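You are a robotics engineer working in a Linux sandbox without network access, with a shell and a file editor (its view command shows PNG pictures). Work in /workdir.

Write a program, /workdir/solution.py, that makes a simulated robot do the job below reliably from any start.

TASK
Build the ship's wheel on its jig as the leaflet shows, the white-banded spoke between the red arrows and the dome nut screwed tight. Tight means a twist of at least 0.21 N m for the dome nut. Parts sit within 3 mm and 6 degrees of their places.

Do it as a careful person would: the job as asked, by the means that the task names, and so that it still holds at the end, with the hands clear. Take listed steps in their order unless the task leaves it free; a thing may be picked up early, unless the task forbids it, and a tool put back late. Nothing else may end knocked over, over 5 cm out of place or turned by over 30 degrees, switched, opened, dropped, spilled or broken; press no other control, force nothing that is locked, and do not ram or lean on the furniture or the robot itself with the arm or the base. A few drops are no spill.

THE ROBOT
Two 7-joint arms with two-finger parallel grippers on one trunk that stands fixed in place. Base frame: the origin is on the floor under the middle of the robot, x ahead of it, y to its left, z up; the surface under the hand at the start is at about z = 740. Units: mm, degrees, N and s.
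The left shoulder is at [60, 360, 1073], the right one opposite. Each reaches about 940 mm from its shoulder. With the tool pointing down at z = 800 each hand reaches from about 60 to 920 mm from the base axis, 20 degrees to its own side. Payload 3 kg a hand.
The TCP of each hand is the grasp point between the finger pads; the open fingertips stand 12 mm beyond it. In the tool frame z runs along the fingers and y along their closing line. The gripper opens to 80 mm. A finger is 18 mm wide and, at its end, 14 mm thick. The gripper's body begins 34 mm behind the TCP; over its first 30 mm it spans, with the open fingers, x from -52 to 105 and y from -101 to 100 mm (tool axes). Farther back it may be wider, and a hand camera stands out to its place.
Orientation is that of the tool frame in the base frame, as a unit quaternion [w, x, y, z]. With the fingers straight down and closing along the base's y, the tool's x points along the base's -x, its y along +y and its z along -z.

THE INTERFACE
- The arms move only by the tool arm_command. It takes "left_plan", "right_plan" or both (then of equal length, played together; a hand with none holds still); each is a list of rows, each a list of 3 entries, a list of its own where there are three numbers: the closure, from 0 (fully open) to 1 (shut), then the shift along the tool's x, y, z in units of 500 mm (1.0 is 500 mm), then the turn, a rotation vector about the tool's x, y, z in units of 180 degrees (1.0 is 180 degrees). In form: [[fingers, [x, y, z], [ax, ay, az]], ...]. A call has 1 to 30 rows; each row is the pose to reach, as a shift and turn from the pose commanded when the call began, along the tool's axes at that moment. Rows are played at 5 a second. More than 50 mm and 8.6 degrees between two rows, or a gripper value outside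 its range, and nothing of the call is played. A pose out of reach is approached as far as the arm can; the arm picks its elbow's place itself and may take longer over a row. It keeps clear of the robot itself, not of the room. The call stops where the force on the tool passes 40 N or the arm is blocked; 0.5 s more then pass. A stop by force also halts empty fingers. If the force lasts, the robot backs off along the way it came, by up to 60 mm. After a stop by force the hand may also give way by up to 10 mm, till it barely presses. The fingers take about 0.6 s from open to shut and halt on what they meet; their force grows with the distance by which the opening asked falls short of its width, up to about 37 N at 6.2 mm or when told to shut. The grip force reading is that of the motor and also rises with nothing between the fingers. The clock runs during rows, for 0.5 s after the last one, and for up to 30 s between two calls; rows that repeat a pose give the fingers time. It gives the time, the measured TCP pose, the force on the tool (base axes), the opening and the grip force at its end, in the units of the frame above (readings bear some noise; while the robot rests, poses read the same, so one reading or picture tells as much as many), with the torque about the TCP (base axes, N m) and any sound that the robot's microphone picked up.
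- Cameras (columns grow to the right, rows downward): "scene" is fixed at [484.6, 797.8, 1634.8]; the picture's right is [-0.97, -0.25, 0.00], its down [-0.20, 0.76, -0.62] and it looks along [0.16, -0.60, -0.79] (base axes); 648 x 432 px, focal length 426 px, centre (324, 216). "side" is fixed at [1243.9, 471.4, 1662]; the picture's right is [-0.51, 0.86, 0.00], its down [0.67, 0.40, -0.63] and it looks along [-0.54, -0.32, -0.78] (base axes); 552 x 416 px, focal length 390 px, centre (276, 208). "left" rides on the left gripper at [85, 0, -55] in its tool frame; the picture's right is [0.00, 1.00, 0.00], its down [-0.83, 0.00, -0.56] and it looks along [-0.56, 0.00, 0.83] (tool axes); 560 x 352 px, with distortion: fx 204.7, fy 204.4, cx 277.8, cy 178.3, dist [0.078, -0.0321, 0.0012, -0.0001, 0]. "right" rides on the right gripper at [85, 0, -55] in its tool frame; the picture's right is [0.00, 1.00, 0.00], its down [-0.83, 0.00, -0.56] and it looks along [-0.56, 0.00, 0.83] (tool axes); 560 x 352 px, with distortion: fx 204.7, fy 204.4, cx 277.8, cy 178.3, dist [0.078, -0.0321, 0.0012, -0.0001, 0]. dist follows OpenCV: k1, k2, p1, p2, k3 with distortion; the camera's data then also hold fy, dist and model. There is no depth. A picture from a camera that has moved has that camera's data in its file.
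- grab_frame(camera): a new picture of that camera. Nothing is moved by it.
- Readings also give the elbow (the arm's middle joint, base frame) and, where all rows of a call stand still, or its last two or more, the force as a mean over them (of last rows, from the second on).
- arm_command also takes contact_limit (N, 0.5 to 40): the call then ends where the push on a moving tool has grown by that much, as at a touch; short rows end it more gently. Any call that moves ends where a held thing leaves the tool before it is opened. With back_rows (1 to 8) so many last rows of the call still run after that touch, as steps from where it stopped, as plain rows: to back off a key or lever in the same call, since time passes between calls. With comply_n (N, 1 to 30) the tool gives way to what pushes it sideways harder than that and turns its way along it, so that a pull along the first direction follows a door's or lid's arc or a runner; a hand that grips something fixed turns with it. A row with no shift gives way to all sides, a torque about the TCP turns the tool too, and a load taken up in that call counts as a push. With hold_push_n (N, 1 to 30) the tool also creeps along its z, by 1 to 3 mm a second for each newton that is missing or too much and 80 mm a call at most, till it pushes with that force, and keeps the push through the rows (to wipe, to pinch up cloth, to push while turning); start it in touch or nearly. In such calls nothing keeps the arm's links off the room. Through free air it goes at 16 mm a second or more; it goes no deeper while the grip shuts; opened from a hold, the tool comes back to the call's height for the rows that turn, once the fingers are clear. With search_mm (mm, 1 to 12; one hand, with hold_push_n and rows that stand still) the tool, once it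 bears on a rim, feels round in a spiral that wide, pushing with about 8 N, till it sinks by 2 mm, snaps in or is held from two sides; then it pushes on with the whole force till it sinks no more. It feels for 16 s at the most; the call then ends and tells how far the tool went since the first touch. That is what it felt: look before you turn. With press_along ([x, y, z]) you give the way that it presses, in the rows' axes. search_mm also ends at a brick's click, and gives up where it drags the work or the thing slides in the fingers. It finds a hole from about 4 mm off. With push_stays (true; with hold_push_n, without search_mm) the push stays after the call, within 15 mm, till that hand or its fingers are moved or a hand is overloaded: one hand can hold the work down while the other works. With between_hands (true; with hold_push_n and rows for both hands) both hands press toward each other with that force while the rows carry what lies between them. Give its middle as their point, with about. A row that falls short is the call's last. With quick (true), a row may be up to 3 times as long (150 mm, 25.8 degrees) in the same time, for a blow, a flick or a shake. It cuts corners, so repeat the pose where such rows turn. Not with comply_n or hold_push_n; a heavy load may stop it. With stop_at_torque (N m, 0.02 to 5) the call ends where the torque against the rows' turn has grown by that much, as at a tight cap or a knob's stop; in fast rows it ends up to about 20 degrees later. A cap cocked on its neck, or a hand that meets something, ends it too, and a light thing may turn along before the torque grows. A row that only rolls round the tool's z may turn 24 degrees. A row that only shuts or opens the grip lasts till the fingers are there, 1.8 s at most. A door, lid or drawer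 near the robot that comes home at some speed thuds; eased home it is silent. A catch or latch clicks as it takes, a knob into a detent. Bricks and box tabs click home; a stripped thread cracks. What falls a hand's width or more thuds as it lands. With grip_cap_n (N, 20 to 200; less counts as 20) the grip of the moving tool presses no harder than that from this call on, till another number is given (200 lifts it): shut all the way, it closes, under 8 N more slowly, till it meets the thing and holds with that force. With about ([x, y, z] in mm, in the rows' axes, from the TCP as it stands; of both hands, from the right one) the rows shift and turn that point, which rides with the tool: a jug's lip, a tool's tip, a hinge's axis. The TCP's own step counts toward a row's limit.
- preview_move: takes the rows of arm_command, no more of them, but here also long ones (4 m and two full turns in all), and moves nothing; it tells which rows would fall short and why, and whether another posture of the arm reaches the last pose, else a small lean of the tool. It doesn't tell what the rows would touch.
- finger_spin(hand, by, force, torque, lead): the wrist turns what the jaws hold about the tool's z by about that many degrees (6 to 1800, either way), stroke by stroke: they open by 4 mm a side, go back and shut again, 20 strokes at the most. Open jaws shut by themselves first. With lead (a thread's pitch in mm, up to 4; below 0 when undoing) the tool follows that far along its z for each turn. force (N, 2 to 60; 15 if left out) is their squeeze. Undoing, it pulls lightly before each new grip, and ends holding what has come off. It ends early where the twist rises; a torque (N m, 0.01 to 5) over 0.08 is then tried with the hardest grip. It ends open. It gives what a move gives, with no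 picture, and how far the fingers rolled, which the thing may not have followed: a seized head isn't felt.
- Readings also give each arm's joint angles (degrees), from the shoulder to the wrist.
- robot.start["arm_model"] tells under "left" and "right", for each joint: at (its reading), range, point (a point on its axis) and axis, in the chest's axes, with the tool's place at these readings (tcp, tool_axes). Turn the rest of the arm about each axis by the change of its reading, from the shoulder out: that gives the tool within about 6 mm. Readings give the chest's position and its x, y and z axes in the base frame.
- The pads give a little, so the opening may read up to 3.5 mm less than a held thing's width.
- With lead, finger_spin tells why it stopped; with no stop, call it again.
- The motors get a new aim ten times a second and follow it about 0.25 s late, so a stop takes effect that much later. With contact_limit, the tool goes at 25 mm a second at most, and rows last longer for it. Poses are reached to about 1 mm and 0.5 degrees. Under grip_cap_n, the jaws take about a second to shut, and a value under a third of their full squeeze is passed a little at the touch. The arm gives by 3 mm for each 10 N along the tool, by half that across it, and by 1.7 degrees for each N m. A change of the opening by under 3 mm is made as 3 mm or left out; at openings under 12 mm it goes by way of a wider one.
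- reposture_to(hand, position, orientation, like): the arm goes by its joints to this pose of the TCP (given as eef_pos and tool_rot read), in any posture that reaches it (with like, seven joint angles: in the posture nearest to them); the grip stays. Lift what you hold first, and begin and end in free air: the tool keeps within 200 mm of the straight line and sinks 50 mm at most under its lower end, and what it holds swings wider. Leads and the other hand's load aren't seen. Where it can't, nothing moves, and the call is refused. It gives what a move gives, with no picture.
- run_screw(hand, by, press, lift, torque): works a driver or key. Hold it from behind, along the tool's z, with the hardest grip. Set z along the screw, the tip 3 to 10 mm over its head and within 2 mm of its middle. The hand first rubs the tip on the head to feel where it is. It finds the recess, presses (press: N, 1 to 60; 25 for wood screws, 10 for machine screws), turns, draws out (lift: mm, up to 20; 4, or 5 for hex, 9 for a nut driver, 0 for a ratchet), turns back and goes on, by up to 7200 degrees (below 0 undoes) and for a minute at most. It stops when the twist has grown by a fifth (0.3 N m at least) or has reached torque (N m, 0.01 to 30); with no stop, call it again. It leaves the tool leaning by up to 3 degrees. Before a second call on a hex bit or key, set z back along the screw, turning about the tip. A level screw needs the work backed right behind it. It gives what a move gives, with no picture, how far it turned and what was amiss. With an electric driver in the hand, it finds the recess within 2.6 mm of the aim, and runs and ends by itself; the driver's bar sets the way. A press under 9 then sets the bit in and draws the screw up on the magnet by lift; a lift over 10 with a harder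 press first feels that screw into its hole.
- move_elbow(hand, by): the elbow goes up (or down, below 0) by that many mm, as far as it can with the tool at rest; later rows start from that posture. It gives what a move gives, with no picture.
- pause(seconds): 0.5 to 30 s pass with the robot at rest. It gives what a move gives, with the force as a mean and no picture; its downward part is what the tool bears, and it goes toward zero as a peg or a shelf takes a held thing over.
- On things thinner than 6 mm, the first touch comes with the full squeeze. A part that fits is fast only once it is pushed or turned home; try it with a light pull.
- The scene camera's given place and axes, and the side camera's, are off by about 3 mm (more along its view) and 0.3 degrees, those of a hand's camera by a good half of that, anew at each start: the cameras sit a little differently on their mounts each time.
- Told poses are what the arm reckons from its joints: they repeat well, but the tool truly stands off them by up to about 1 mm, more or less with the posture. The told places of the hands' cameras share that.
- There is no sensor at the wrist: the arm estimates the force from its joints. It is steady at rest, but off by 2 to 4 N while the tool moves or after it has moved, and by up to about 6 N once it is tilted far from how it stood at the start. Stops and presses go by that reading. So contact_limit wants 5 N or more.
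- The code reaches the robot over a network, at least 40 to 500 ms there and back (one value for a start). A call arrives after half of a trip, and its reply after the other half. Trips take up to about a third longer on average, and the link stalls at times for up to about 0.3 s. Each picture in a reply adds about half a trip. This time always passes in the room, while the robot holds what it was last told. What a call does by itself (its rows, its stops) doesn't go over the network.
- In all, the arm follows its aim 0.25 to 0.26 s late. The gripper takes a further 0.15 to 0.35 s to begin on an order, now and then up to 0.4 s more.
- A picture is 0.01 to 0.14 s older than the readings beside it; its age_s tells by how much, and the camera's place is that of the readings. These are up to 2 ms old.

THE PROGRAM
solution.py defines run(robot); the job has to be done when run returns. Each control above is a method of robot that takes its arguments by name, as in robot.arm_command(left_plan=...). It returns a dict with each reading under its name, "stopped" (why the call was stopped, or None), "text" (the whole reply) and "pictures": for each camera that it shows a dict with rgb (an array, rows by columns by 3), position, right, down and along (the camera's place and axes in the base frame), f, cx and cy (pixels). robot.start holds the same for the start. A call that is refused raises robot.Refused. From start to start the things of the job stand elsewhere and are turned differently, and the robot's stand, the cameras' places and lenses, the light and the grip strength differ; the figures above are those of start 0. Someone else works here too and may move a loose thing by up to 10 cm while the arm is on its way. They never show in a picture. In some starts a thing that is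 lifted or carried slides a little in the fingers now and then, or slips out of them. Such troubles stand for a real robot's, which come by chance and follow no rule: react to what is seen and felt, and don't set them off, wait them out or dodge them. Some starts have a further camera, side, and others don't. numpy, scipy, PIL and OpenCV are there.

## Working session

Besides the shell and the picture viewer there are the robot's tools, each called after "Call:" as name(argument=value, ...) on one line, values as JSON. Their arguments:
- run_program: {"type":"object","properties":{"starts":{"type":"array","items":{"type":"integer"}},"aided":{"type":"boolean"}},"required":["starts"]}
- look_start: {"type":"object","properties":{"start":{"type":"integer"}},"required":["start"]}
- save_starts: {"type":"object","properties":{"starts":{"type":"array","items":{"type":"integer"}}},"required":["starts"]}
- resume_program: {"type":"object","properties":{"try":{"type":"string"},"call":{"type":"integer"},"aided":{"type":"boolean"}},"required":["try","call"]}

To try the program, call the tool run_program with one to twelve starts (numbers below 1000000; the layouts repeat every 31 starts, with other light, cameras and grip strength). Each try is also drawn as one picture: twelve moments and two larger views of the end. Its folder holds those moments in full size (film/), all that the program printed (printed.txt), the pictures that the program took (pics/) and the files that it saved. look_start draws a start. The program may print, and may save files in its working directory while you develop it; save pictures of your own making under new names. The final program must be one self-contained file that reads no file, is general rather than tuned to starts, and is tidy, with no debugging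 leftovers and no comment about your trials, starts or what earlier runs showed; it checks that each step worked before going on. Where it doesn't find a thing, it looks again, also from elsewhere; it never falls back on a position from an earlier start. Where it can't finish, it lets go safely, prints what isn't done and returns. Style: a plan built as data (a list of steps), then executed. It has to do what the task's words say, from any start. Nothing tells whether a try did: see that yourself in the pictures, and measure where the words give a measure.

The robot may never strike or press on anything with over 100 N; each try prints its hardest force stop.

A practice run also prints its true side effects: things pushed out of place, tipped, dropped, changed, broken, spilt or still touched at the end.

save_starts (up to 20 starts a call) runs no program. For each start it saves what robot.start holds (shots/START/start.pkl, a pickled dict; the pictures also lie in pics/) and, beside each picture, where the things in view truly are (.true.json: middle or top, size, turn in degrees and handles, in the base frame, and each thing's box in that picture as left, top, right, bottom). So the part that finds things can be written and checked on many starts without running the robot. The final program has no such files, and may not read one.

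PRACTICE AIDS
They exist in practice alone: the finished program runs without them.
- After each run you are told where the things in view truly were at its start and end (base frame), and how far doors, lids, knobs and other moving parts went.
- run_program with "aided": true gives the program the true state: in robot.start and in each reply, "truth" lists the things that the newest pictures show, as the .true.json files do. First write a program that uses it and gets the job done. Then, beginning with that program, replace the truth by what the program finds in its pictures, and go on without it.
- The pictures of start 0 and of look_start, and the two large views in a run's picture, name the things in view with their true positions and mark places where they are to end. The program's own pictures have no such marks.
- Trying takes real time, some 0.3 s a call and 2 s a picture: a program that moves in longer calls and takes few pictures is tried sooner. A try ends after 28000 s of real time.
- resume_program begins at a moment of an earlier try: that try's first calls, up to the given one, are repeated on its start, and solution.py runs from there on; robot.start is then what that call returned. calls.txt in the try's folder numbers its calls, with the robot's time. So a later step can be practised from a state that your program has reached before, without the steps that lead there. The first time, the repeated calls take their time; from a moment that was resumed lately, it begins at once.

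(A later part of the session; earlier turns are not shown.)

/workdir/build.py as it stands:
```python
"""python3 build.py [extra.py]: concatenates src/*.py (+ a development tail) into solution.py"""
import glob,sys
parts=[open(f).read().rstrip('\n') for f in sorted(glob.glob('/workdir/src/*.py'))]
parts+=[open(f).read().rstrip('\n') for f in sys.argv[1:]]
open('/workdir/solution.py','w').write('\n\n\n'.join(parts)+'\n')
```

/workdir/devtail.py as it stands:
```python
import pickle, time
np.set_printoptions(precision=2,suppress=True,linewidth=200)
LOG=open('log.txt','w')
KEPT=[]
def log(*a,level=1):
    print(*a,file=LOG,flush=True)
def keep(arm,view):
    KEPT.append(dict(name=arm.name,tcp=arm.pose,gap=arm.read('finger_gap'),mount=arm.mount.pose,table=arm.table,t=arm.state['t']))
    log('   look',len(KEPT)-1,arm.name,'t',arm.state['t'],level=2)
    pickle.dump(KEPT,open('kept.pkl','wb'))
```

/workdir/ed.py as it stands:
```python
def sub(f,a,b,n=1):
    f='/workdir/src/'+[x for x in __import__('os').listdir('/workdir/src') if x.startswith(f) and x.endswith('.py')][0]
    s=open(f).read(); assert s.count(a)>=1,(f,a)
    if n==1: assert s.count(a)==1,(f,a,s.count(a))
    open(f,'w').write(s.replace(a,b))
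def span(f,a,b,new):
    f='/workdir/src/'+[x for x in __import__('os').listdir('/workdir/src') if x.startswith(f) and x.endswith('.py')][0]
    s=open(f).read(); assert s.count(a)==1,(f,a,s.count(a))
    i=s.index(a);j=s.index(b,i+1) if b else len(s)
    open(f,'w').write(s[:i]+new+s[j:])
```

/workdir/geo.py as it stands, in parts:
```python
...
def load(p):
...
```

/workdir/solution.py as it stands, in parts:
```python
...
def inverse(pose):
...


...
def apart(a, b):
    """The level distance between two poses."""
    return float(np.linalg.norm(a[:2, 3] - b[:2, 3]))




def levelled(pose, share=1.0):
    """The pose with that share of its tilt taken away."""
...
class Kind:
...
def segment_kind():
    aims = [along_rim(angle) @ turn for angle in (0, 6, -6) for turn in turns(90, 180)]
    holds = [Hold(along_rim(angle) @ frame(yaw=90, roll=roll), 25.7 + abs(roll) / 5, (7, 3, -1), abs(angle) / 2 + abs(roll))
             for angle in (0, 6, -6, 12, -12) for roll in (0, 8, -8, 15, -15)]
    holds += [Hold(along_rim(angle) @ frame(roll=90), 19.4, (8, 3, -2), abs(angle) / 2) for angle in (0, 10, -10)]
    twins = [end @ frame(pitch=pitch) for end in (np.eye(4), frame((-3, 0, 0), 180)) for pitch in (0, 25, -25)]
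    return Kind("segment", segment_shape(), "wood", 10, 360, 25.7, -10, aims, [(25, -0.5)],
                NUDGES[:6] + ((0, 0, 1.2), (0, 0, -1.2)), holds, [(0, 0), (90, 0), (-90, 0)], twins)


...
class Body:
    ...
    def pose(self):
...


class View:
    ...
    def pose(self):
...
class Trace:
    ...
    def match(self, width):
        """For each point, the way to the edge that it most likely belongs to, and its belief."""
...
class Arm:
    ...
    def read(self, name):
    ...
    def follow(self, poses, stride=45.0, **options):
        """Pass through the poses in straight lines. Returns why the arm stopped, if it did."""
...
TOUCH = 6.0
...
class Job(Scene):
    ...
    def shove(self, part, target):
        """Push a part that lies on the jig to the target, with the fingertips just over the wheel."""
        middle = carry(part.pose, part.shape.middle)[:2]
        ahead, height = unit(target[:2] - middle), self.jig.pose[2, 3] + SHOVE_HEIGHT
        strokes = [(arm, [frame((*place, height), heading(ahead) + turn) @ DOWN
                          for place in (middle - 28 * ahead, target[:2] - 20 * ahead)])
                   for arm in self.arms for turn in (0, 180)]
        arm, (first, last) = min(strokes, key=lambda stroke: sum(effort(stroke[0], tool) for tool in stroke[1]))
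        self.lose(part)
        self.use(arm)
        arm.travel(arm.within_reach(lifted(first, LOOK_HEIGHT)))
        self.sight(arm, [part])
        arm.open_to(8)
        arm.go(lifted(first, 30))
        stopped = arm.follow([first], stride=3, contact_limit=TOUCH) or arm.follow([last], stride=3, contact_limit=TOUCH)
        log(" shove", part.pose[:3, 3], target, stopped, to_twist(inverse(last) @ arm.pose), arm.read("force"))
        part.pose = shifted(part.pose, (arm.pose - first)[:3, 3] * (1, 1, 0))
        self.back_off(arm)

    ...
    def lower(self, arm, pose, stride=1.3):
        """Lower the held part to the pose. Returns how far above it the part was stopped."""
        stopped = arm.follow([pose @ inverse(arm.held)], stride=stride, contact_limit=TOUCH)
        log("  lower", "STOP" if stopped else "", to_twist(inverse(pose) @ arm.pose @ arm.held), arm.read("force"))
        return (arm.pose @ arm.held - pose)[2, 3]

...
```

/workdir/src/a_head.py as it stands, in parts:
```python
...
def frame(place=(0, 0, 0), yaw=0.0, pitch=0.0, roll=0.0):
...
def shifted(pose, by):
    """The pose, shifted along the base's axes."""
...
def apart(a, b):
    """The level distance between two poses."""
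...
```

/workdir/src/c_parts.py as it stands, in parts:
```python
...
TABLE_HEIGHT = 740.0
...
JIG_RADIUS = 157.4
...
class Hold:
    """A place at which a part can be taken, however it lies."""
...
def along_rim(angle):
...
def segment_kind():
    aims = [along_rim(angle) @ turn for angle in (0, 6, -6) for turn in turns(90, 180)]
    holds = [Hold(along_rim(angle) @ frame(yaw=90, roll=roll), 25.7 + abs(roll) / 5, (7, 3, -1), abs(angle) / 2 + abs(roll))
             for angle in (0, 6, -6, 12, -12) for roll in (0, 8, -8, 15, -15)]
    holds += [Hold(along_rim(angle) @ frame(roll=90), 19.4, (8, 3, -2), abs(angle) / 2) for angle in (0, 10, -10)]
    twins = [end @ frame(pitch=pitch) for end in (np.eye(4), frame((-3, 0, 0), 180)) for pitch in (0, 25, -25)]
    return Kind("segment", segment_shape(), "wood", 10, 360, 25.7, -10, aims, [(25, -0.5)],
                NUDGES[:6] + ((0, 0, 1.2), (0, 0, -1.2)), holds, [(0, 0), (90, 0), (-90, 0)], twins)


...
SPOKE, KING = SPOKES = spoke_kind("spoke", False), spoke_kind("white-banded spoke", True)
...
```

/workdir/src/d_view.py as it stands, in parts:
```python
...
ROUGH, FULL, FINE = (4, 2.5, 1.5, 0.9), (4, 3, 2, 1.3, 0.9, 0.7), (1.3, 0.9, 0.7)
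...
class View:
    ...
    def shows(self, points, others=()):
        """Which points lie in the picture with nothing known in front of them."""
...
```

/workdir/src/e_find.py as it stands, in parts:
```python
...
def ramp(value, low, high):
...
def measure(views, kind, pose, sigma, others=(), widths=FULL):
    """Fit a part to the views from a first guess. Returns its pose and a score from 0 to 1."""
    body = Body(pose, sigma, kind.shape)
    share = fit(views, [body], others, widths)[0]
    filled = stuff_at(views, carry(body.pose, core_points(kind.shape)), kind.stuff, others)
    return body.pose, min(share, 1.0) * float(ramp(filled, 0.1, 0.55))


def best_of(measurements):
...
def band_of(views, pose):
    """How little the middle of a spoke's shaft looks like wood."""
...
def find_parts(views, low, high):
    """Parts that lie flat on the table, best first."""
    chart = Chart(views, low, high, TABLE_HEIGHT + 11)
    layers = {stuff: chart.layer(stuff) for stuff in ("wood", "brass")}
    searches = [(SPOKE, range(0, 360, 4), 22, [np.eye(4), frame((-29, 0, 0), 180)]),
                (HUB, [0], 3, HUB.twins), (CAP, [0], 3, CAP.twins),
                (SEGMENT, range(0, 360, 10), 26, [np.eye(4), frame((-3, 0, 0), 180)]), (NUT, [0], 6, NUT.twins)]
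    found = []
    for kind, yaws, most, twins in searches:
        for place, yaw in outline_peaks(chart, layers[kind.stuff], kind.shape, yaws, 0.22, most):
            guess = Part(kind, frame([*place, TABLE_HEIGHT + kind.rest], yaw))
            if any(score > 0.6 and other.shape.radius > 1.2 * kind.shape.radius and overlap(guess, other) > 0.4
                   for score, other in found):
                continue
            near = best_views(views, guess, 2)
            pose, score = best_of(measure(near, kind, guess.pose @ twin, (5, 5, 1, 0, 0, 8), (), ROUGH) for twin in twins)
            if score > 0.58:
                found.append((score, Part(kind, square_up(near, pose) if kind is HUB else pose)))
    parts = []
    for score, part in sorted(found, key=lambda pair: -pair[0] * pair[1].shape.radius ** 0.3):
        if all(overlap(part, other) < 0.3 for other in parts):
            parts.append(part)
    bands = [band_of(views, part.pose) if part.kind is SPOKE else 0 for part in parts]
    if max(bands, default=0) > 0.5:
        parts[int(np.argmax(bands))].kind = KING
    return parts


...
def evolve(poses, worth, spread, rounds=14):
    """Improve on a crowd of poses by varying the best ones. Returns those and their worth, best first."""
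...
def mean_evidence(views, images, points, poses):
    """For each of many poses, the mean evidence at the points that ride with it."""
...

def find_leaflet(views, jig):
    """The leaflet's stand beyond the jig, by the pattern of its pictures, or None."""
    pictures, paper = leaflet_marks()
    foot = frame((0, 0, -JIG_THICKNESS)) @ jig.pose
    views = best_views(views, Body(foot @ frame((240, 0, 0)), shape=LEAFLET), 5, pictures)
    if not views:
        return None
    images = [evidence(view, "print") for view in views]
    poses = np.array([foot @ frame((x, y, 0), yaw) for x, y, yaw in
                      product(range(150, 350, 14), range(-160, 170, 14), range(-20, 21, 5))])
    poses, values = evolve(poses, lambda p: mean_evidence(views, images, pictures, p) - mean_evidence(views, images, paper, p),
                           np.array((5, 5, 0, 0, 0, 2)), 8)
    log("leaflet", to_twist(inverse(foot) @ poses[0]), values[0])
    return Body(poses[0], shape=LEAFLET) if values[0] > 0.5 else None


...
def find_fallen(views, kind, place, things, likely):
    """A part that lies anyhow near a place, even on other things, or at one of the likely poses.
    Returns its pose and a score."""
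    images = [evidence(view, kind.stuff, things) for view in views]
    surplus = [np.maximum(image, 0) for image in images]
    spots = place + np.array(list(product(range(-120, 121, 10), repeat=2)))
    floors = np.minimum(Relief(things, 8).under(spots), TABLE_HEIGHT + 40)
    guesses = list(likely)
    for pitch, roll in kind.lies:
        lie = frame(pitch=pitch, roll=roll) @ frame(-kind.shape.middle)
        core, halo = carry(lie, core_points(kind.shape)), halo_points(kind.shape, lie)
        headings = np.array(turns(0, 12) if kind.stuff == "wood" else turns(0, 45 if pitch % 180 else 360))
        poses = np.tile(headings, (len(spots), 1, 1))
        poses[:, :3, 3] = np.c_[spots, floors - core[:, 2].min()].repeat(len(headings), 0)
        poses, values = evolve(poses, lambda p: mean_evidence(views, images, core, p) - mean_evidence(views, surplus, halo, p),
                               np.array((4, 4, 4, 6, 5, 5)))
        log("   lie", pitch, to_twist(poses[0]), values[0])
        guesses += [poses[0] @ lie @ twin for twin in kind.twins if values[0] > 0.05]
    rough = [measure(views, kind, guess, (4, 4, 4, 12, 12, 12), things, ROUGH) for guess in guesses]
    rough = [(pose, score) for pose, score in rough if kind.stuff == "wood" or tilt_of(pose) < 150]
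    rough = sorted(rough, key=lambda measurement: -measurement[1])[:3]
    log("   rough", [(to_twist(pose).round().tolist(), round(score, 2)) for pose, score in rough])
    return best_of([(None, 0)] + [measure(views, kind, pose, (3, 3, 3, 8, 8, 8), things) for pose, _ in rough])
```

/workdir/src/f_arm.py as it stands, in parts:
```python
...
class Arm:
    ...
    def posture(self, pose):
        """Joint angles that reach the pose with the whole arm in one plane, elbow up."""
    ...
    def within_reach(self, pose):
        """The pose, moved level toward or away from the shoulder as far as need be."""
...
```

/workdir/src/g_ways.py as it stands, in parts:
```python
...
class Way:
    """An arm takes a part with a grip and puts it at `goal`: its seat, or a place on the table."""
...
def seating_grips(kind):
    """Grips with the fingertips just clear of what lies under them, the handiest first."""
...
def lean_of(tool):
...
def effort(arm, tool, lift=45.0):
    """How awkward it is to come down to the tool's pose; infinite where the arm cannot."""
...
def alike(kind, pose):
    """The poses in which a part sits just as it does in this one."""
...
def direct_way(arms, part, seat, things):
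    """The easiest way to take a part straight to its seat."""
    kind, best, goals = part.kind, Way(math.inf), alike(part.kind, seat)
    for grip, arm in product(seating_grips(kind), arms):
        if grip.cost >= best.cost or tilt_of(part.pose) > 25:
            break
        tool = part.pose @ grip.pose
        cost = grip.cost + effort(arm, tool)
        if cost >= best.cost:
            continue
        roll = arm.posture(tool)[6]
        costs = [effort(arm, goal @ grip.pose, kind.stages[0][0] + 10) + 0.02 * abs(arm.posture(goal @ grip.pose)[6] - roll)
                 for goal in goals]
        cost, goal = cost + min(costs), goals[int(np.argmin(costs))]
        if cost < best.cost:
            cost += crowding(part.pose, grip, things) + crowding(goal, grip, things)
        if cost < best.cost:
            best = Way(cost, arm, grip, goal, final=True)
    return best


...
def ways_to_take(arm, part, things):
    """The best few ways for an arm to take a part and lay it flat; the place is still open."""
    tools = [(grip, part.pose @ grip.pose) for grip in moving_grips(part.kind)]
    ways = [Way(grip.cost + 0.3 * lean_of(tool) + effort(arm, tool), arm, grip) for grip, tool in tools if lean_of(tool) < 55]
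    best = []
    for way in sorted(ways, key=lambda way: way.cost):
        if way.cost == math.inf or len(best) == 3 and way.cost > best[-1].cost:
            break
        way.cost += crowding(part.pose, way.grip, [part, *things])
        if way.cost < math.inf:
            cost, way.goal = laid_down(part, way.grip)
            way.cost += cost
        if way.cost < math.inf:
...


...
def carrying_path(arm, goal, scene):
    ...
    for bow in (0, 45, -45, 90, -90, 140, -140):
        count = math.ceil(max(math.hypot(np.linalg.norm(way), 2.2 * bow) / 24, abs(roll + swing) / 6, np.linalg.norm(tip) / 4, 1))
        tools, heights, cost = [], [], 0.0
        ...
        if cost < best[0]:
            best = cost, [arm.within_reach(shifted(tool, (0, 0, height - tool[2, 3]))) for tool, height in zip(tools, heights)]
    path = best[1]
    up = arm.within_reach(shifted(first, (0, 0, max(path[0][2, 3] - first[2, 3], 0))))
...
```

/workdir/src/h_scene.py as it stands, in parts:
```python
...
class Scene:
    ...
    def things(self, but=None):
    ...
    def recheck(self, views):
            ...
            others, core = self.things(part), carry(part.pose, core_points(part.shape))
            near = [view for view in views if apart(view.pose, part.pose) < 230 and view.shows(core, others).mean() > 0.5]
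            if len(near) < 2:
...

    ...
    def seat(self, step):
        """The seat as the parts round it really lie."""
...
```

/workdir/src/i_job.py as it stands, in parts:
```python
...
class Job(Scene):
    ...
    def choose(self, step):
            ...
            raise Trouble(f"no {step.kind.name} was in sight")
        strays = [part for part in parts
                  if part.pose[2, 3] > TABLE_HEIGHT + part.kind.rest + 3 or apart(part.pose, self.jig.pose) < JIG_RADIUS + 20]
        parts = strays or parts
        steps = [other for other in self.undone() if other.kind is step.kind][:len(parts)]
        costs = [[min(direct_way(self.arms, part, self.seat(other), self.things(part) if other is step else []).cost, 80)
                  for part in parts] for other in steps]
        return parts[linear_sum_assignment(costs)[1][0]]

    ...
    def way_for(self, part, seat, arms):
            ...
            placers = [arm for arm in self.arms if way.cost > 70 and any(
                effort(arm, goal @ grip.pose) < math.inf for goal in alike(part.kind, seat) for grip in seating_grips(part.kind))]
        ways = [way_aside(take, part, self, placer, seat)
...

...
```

```bash
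cd /workdir && ls shots/0 shots/0/pics start0 start0/pics; python3 - <<'EOF'
import json,glob
f=sorted(glob.glob('/workdir/shots/0/pics/*.true.json'))[0]
d=json.load(open(f))
print(type(d), d.keys() if isinstance(d,dict) else '')
print(json.dumps(d)[:900])
EOF
python3 - <<'EOF'
import glob,re,collections
C=collections.Counter()
for f in sorted(glob.glob('/workdir/runs/02[2-9]*/log.txt')):
    kind=None;n=0
    for l in open(f):
        if l.startswith('STEP'): kind=l.split()[3] if len(l.split())>3 else '';n=0
        if 'BLOCKED' in l:n+=1
        if l.startswith(' confirm') or 'does not go in' in l: C[kind,n,l.startswith(' confirm')]+=1
for k in sorted(C):print(k,C[k])
EOF
```

```text
shots/0:
pics
start.pkl

shots/0/pics:
000_left.json
000_left.png
000_left.true.json
000_right.json
000_right.png
000_right.true.json
000_scene.json
000_scene.png
000_scene.true.json
000_side.json
000_side.png
000_side.true.json

start0:
pics

start0/pics:
000_left.json
000_left.png
000_right.json
000_right.png
000_scene.json
000_scene.png
000_side.json
000_side.png
<class 'dict'> dict_keys(['time_s', 'things'])
{"time_s": 0.0, "things": [{"name": "wheel hub", "centre": [791.0, -93.0, 758.0], "size": [84.0, 84.0, 36.0], "yaw": 5.0, "tilt": 0, "foot_top_z": [740.0, 776.0], "box": [153, 132, 199, 173]}, {"name": "wheel spoke", "centre": [732.0, 451.0, 751.0], "size": [177.0, 22.0, 22.0], "yaw": 89.0, "tilt": 0, "foot_top_z": [740.0, 762.0], "box": [409, 118, 513, 134]}, {"name": "rim segment", "centre": [502.0, -221.0, 750.0], "size": [30.0, 82.0, 20.0], "yaw": 164.0, "tilt": 0, "foot_top_z": [740.0, 760.0], "box": [-5, -65, 65, -3]}, {"name": "wheel spoke", "centre": [593.0, 386.0, 751.0], "size": [177.0, 22.0, 22.0], "yaw": -94.0, "tilt": 0, "foot_top_z": [740.0, 762.0], "box": [401, 24,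 523, 46]}, {"name": "rim segment", "centre": [623.0, -426.0, 750.0], "size": [30.0, 82.0, 20.0], "yaw": 56.0, "tilt": 0, "foot_top_z": [740.0, 760.0], "box": [-49, 41, -22, 96]}, {"name": "king spoke", "centre":
('cap', 0, True) 10
('cap', 1, True) 1
('dome', 0, True) 24
('hub', 0, True) 12
('segment', 0, True) 89
('segment', 1, True) 4
('segment', 2, True) 2
('segment', 3, True) 2
('segment', 8, False) 1
('spoke', 0, True) 82
('spoke', 1, True) 2
('white-banded', 0, True) 11
('white-banded', 1, True) 1
```

View /workdir/runs/026_start72/film.png

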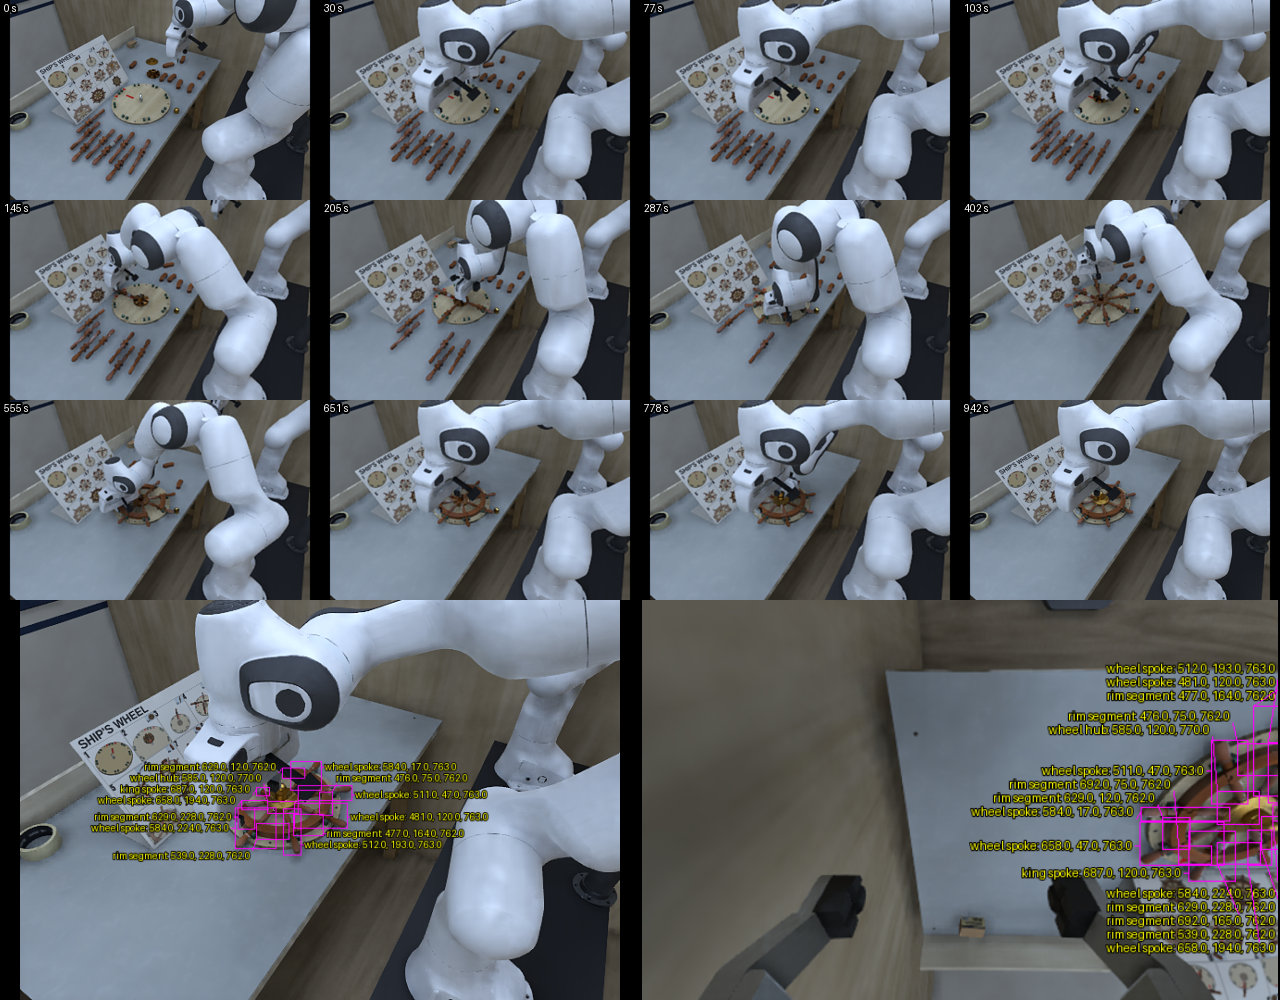

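```bash
cd /workdir && python3 - <<'EOF'
import json,glob,collections,pickle
C=collections.Counter();H=collections.Counter()
for s in sorted(glob.glob('shots/*')):
    z=set()
    for f in glob.glob(s+'/pics/*.true.json'):
        for t in json.load(open(f))['things']: z.add(t['foot_top_z'][0])
    C[tuple(z)]+=1
    st=pickle.load(open(s+'/start.pkl','rb'))
    H[tuple(round(v) for v in st['chest position']),tuple(st['pictures'])]+=1
print(C,H)
EOF
grep -n -E "log\(|keep\(" src/*.py | grep -v -E "^src/[a-z_]+\.py:[0-9]+: *(log|keep)\(" ; python3 -m pyflakes solution.py 2>&1 | head; python3 -m pycodestyle --version
```

```text
Counter({(740.0,): 31}) Counter({((0, 0, 1073), ('scene', 'right', 'left', 'side')): 31})
src/d_view.py:39:        logs = np.log(self.smooth + 4)
python3.13: No module named pyflakes
python3.13: No module named pycodestyle
```

```bash
cd /workdir && cat > /tmp/e3.py <<'EOF'
from ed import *
sub('a','''b[:2, 3]))




def levelled''','''b[:2, 3]))


def levelled''')
sub('c','NUDGES[:6] + ((0, 0, 1.2), (0, 0, -1.2)), holds','NUDGES[:6] + wider, holds')
sub('c','''    return Kind("segment",''','''    wider = ((0, 1.4, 0), (0, -1.4, 0), (0, 0, 1.2), (0, 0, -1.2))
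    return Kind("segment",''')
sub('i','''        stopped = arm.follow([pose @ inverse(arm.held)], stride=stride, contact_limit=TOUCH)
        log("  lower", "STOP" if stopped else "",''','''        arm.follow([pose @ inverse(arm.held)], stride=stride, contact_limit=TOUCH)
        log("  lower", "STOP" if arm.state["stopped"] else "",''')
sub('i','''        stopped = arm.follow([first], stride=3, contact_limit=TOUCH) or arm.follow([last], stride=3, contact_limit=TOUCH)
        log(" shove", part.pose[:3, 3], target, stopped,''','''        if not arm.follow([first], stride=3, contact_limit=TOUCH):
            arm.follow([last], stride=3, contact_limit=TOUCH)
        log(" shove", part.pose[:3, 3], target, bool(arm.state["stopped"]),''')
EOF
python3 /tmp/e3.py
cat > final.py <<'EOF'
"""Builds the final solution.py (no logging) and lints it."""
import glob,re,ast,sys,collections
parts=[open(f).read().rstrip('\n') for f in sorted(glob.glob('/workdir/src/*.py'))]
s='\n\n\n'.join(parts)+'\n'
s=''.join(l for l in s.splitlines(True) if not re.match(r' *(log|keep)\(',l))
out=sys.argv[1] if len(sys.argv)>1 else '/workdir/solution.py'
open(out,'w').write(s)
t=ast.parse(s)
loads=collections.Counter([n.id for n in ast.walk(t) if isinstance(n,ast.Name) and isinstance(n.ctx,ast.Load)]+[n.attr for n in ast.walk(t) if isinstance(n,ast.Attribute) and isinstance(n.ctx,ast.Load)])
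for n in ast.walk(t):
    if isinstance(n,(ast.FunctionDef,ast.ClassDef)) and not loads[n.name] and not n.name.startswith('__'): print('unused def',n.name)
    if isinstance(n,ast.Attribute) and isinstance(n.ctx,ast.Store) and not loads[n.attr]: print('unused attr',n.attr,n.lineno)
    if isinstance(n,ast.FunctionDef):
        L={m.id for m in ast.walk(n) if isinstance(m,ast.Name) and isinstance(m.ctx,ast.Load)}
        for m in ast.walk(n):
            if isinstance(m,ast.Name) and isinstance(m.ctx,ast.Store) and m.id not in L and m.id!='_': print('unused local',n.name,m.id)
        for a in n.args.args:
            if a.arg not in L and a.arg!='self': print('unused arg',n.name,a.arg)
for n in t.body:
    if isinstance(n,ast.Assign):
        for m in ast.walk(n):
            if isinstance(m,ast.Name) and isinstance(m.ctx,ast.Store) and not loads[m.id]: print('unused const',m.id)
    if isinstance(n,(ast.Import,ast.ImportFrom)):
        for a in n.names:
            if not loads[a.asname or a.name]: print('unused import',a.name)
for i,l in enumerate(s.splitlines(),1):
    if len(l)>120: print('long',i,len(l),l.strip()[:70])
print(len(s.splitlines()),'lines')
EOF
python3 final.py /tmp/fin.py
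```

```text
unused def run
long 362 124 holds = [Hold(along_rim(angle) @ frame(yaw=90, roll=roll), 25.7 + abs(
long 794 122 pose, score = best_of(measure(near, kind, guess.pose @ twin, (5, 5, 1,
long 864 127 poses, values = evolve(poses, lambda p: mean_evidence(views, images, p
long 892 127 poses, values = evolve(poses, lambda p: mean_evidence(views, images, c
long 1180 124 costs = [effort(arm, goal @ grip.pose, kind.stages[0][0] + 10) + 0.02 
long 1208 126 ways = [Way(grip.cost + 0.3 * lean_of(tool) + effort(arm, tool), arm, 
long 1265 130 count = math.ceil(max(math.hypot(np.linalg.norm(way), 2.2 * bow) / 24,
long 1281 127 best = cost, [arm.within_reach(shifted(tool, (0, 0, height - tool[2, 3
long 1497 122 near = [view for view in views if apart(view.pose, part.pose) < 230 an
long 1650 126 if part.pose[2, 3] > TABLE_HEIGHT + part.kind.rest + 3 or apart(part.p
long 1653 121 costs = [[min(direct_way(self.arms, part, self.seat(other), self.thing
long 1670 130 effort(arm, goal @ grip.pose) < math.inf for goal in alike(part.kind, 
1877 lines
```

```bash
cd /workdir && cat > /tmp/e4.py <<'EOF'
from ed import *
sub('c','''    holds = [Hold(along_rim(angle) @ frame(yaw=90, roll=roll), 25.7 + abs(roll) / 5, (7, 3, -1), abs(angle) / 2 + abs(roll))
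             for angle in (0, 6, -6, 12, -12) for roll in (0, 8, -8, 15, -15)]''','''    holds = [Hold(along_rim(angle) @ frame(yaw=90, roll=roll), 25.7 + abs(roll) / 5, (7, 3, -1),
                  abs(angle) / 2 + abs(roll)) for angle in (0, 6, -6, 12, -12) for roll in (0, 8, -8, 15, -15)]''')
sub('e','''            pose, score = best_of(measure(near, kind, guess.pose @ twin, (5, 5, 1, 0, 0, 8), (), ROUGH) for twin in twins)''',
'''            pose, score = best_of(measure(near, kind, guess.pose @ twin, (5, 5, 1, 0, 0, 8), (), ROUGH)
                                  for twin in twins)''')
sub('e','''    poses, values = evolve(poses, lambda p: mean_evidence(views, images, pictures, p) - mean_evidence(views, images, paper, p),
                           np.array((5, 5, 0, 0, 0, 2)), 8)''','''    poses, values = evolve(poses, contrast(views, images, pictures, images, paper), np.array((5, 5, 0, 0, 0, 2)), 8)''')
sub('e','''        poses, values = evolve(poses, lambda p: mean_evidence(views, images, core, p) - mean_evidence(views, surplus, halo, p),
                               np.array((4, 4, 4, 6, 5, 5)))''','''        poses, values = evolve(poses, contrast(views, images, core, surplus, halo), np.array((4, 4, 4, 6, 5, 5)))''')
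sub('e','''def find_leaflet(''','''def contrast(views, images, points, other_images, other_points):
    """A worth for poses: the evidence at the points, less that at the other points."""
    return lambda poses: (mean_evidence(views, images, points, poses)
                          - mean_evidence(views, other_images, other_points, poses))


def find_leaflet(''')
sub('g','''        costs = [effort(arm, goal @ grip.pose, kind.stages[0][0] + 10) + 0.02 * abs(arm.posture(goal @ grip.pose)[6] - roll)
                 for goal in goals]''','''        costs = [effort(arm, goal @ grip.pose, kind.stages[0][0] + 10)
                 + 0.02 * abs(arm.posture(goal @ grip.pose)[6] - roll) for goal in goals]''')
sub('g','''    ways = [Way(grip.cost + 0.3 * lean_of(tool) + effort(arm, tool), arm, grip) for grip, tool in tools if lean_of(tool) < 55]''',
'''    ways = [Way(grip.cost + 0.3 * lean_of(tool) + effort(arm, tool), arm, grip)
            for grip, tool in tools if lean_of(tool) < 55]''')
sub('g','''        count = math.ceil(max(math.hypot(np.linalg.norm(way), 2.2 * bow) / 24, abs(roll + swing) / 6, np.linalg.norm(tip) / 4, 1))''',
'''        length = math.hypot(np.linalg.norm(way), 2.2 * bow)
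        count = math.ceil(max(length / 24, abs(roll + swing) / 6, np.linalg.norm(tip) / 4, 1))''')
sub('g','''            best = cost, [arm.within_reach(shifted(tool, (0, 0, height - tool[2, 3]))) for tool, height in zip(tools, heights)]''',
'''            best = cost, [arm.within_reach(shifted(tool, (0, 0, height - tool[2, 3])))
                          for tool, height in zip(tools, heights)]''')
sub('h','''            near = [view for view in views if apart(view.pose, part.pose) < 230 and view.shows(core, others).mean() > 0.5]''',
'''            near = [view for view in views
                    if apart(view.pose, part.pose) < 230 and view.shows(core, others).mean() > 0.5]''')
sub('i','''        strays = [part for part in parts
                  if part.pose[2, 3] > TABLE_HEIGHT + part.kind.rest + 3 or apart(part.pose, self.jig.pose) < JIG_RADIUS + 20]''',
'''        strays = [part for part in parts if part.pose[2, 3] > TABLE_HEIGHT + part.kind.rest + 3
                  or apart(part.pose, self.jig.pose) < JIG_RADIUS + 20]''')
sub('i','''        costs = [[min(direct_way(self.arms, part, self.seat(other), self.things(part) if other is step else []).cost, 80)
                  for part in parts] for other in steps]
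        return parts[linear_sum_assignment(costs)[1][0]]''','''        costs = [[direct_way(self.arms, part, self.seat(other), self.things(part) if other is step else []).cost
                  for part in parts] for other in steps]
        return parts[linear_sum_assignment(np.minimum(costs, 80))[1][0]]''')
sub('i','''                effort(arm, goal @ grip.pose) < math.inf for goal in alike(part.kind, seat) for grip in seating_grips(part.kind))]''',
'''                effort(arm, goal @ grip.pose) < math.inf
                for goal, grip in product(alike(part.kind, seat), seating_grips(part.kind)))]''')
sub('e','''    return body.pose, min(share, 1.0) * float(ramp(filled, 0.1, 0.55))''','''    banded = ramp(band_of(views, body.pose), 0.2, 0.45) if kind is KING else 1
    log("    band", kind.name, round(band_of(views, body.pose), 2), round(share, 2)) if kind is KING else 0
    return body.pose, float(min(share, 1.0) * ramp(filled, 0.1, 0.55) * banded)''')
sub('e','''    bands = [band_of(views, part.pose) if part.kind is SPOKE else 0 for part in parts]
''','''    bands = [band_of(views, part.pose) if part.kind is SPOKE else 0 for part in parts]
    log("    bands", np.sort(bands)[::-1][:3])
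''')
EOF
python3 /tmp/e4.py && python3 final.py /tmp/fin.py && python3 build.py devtail.py && python3 -c "import solution"
```

```text
unused def run
1888 lines
```

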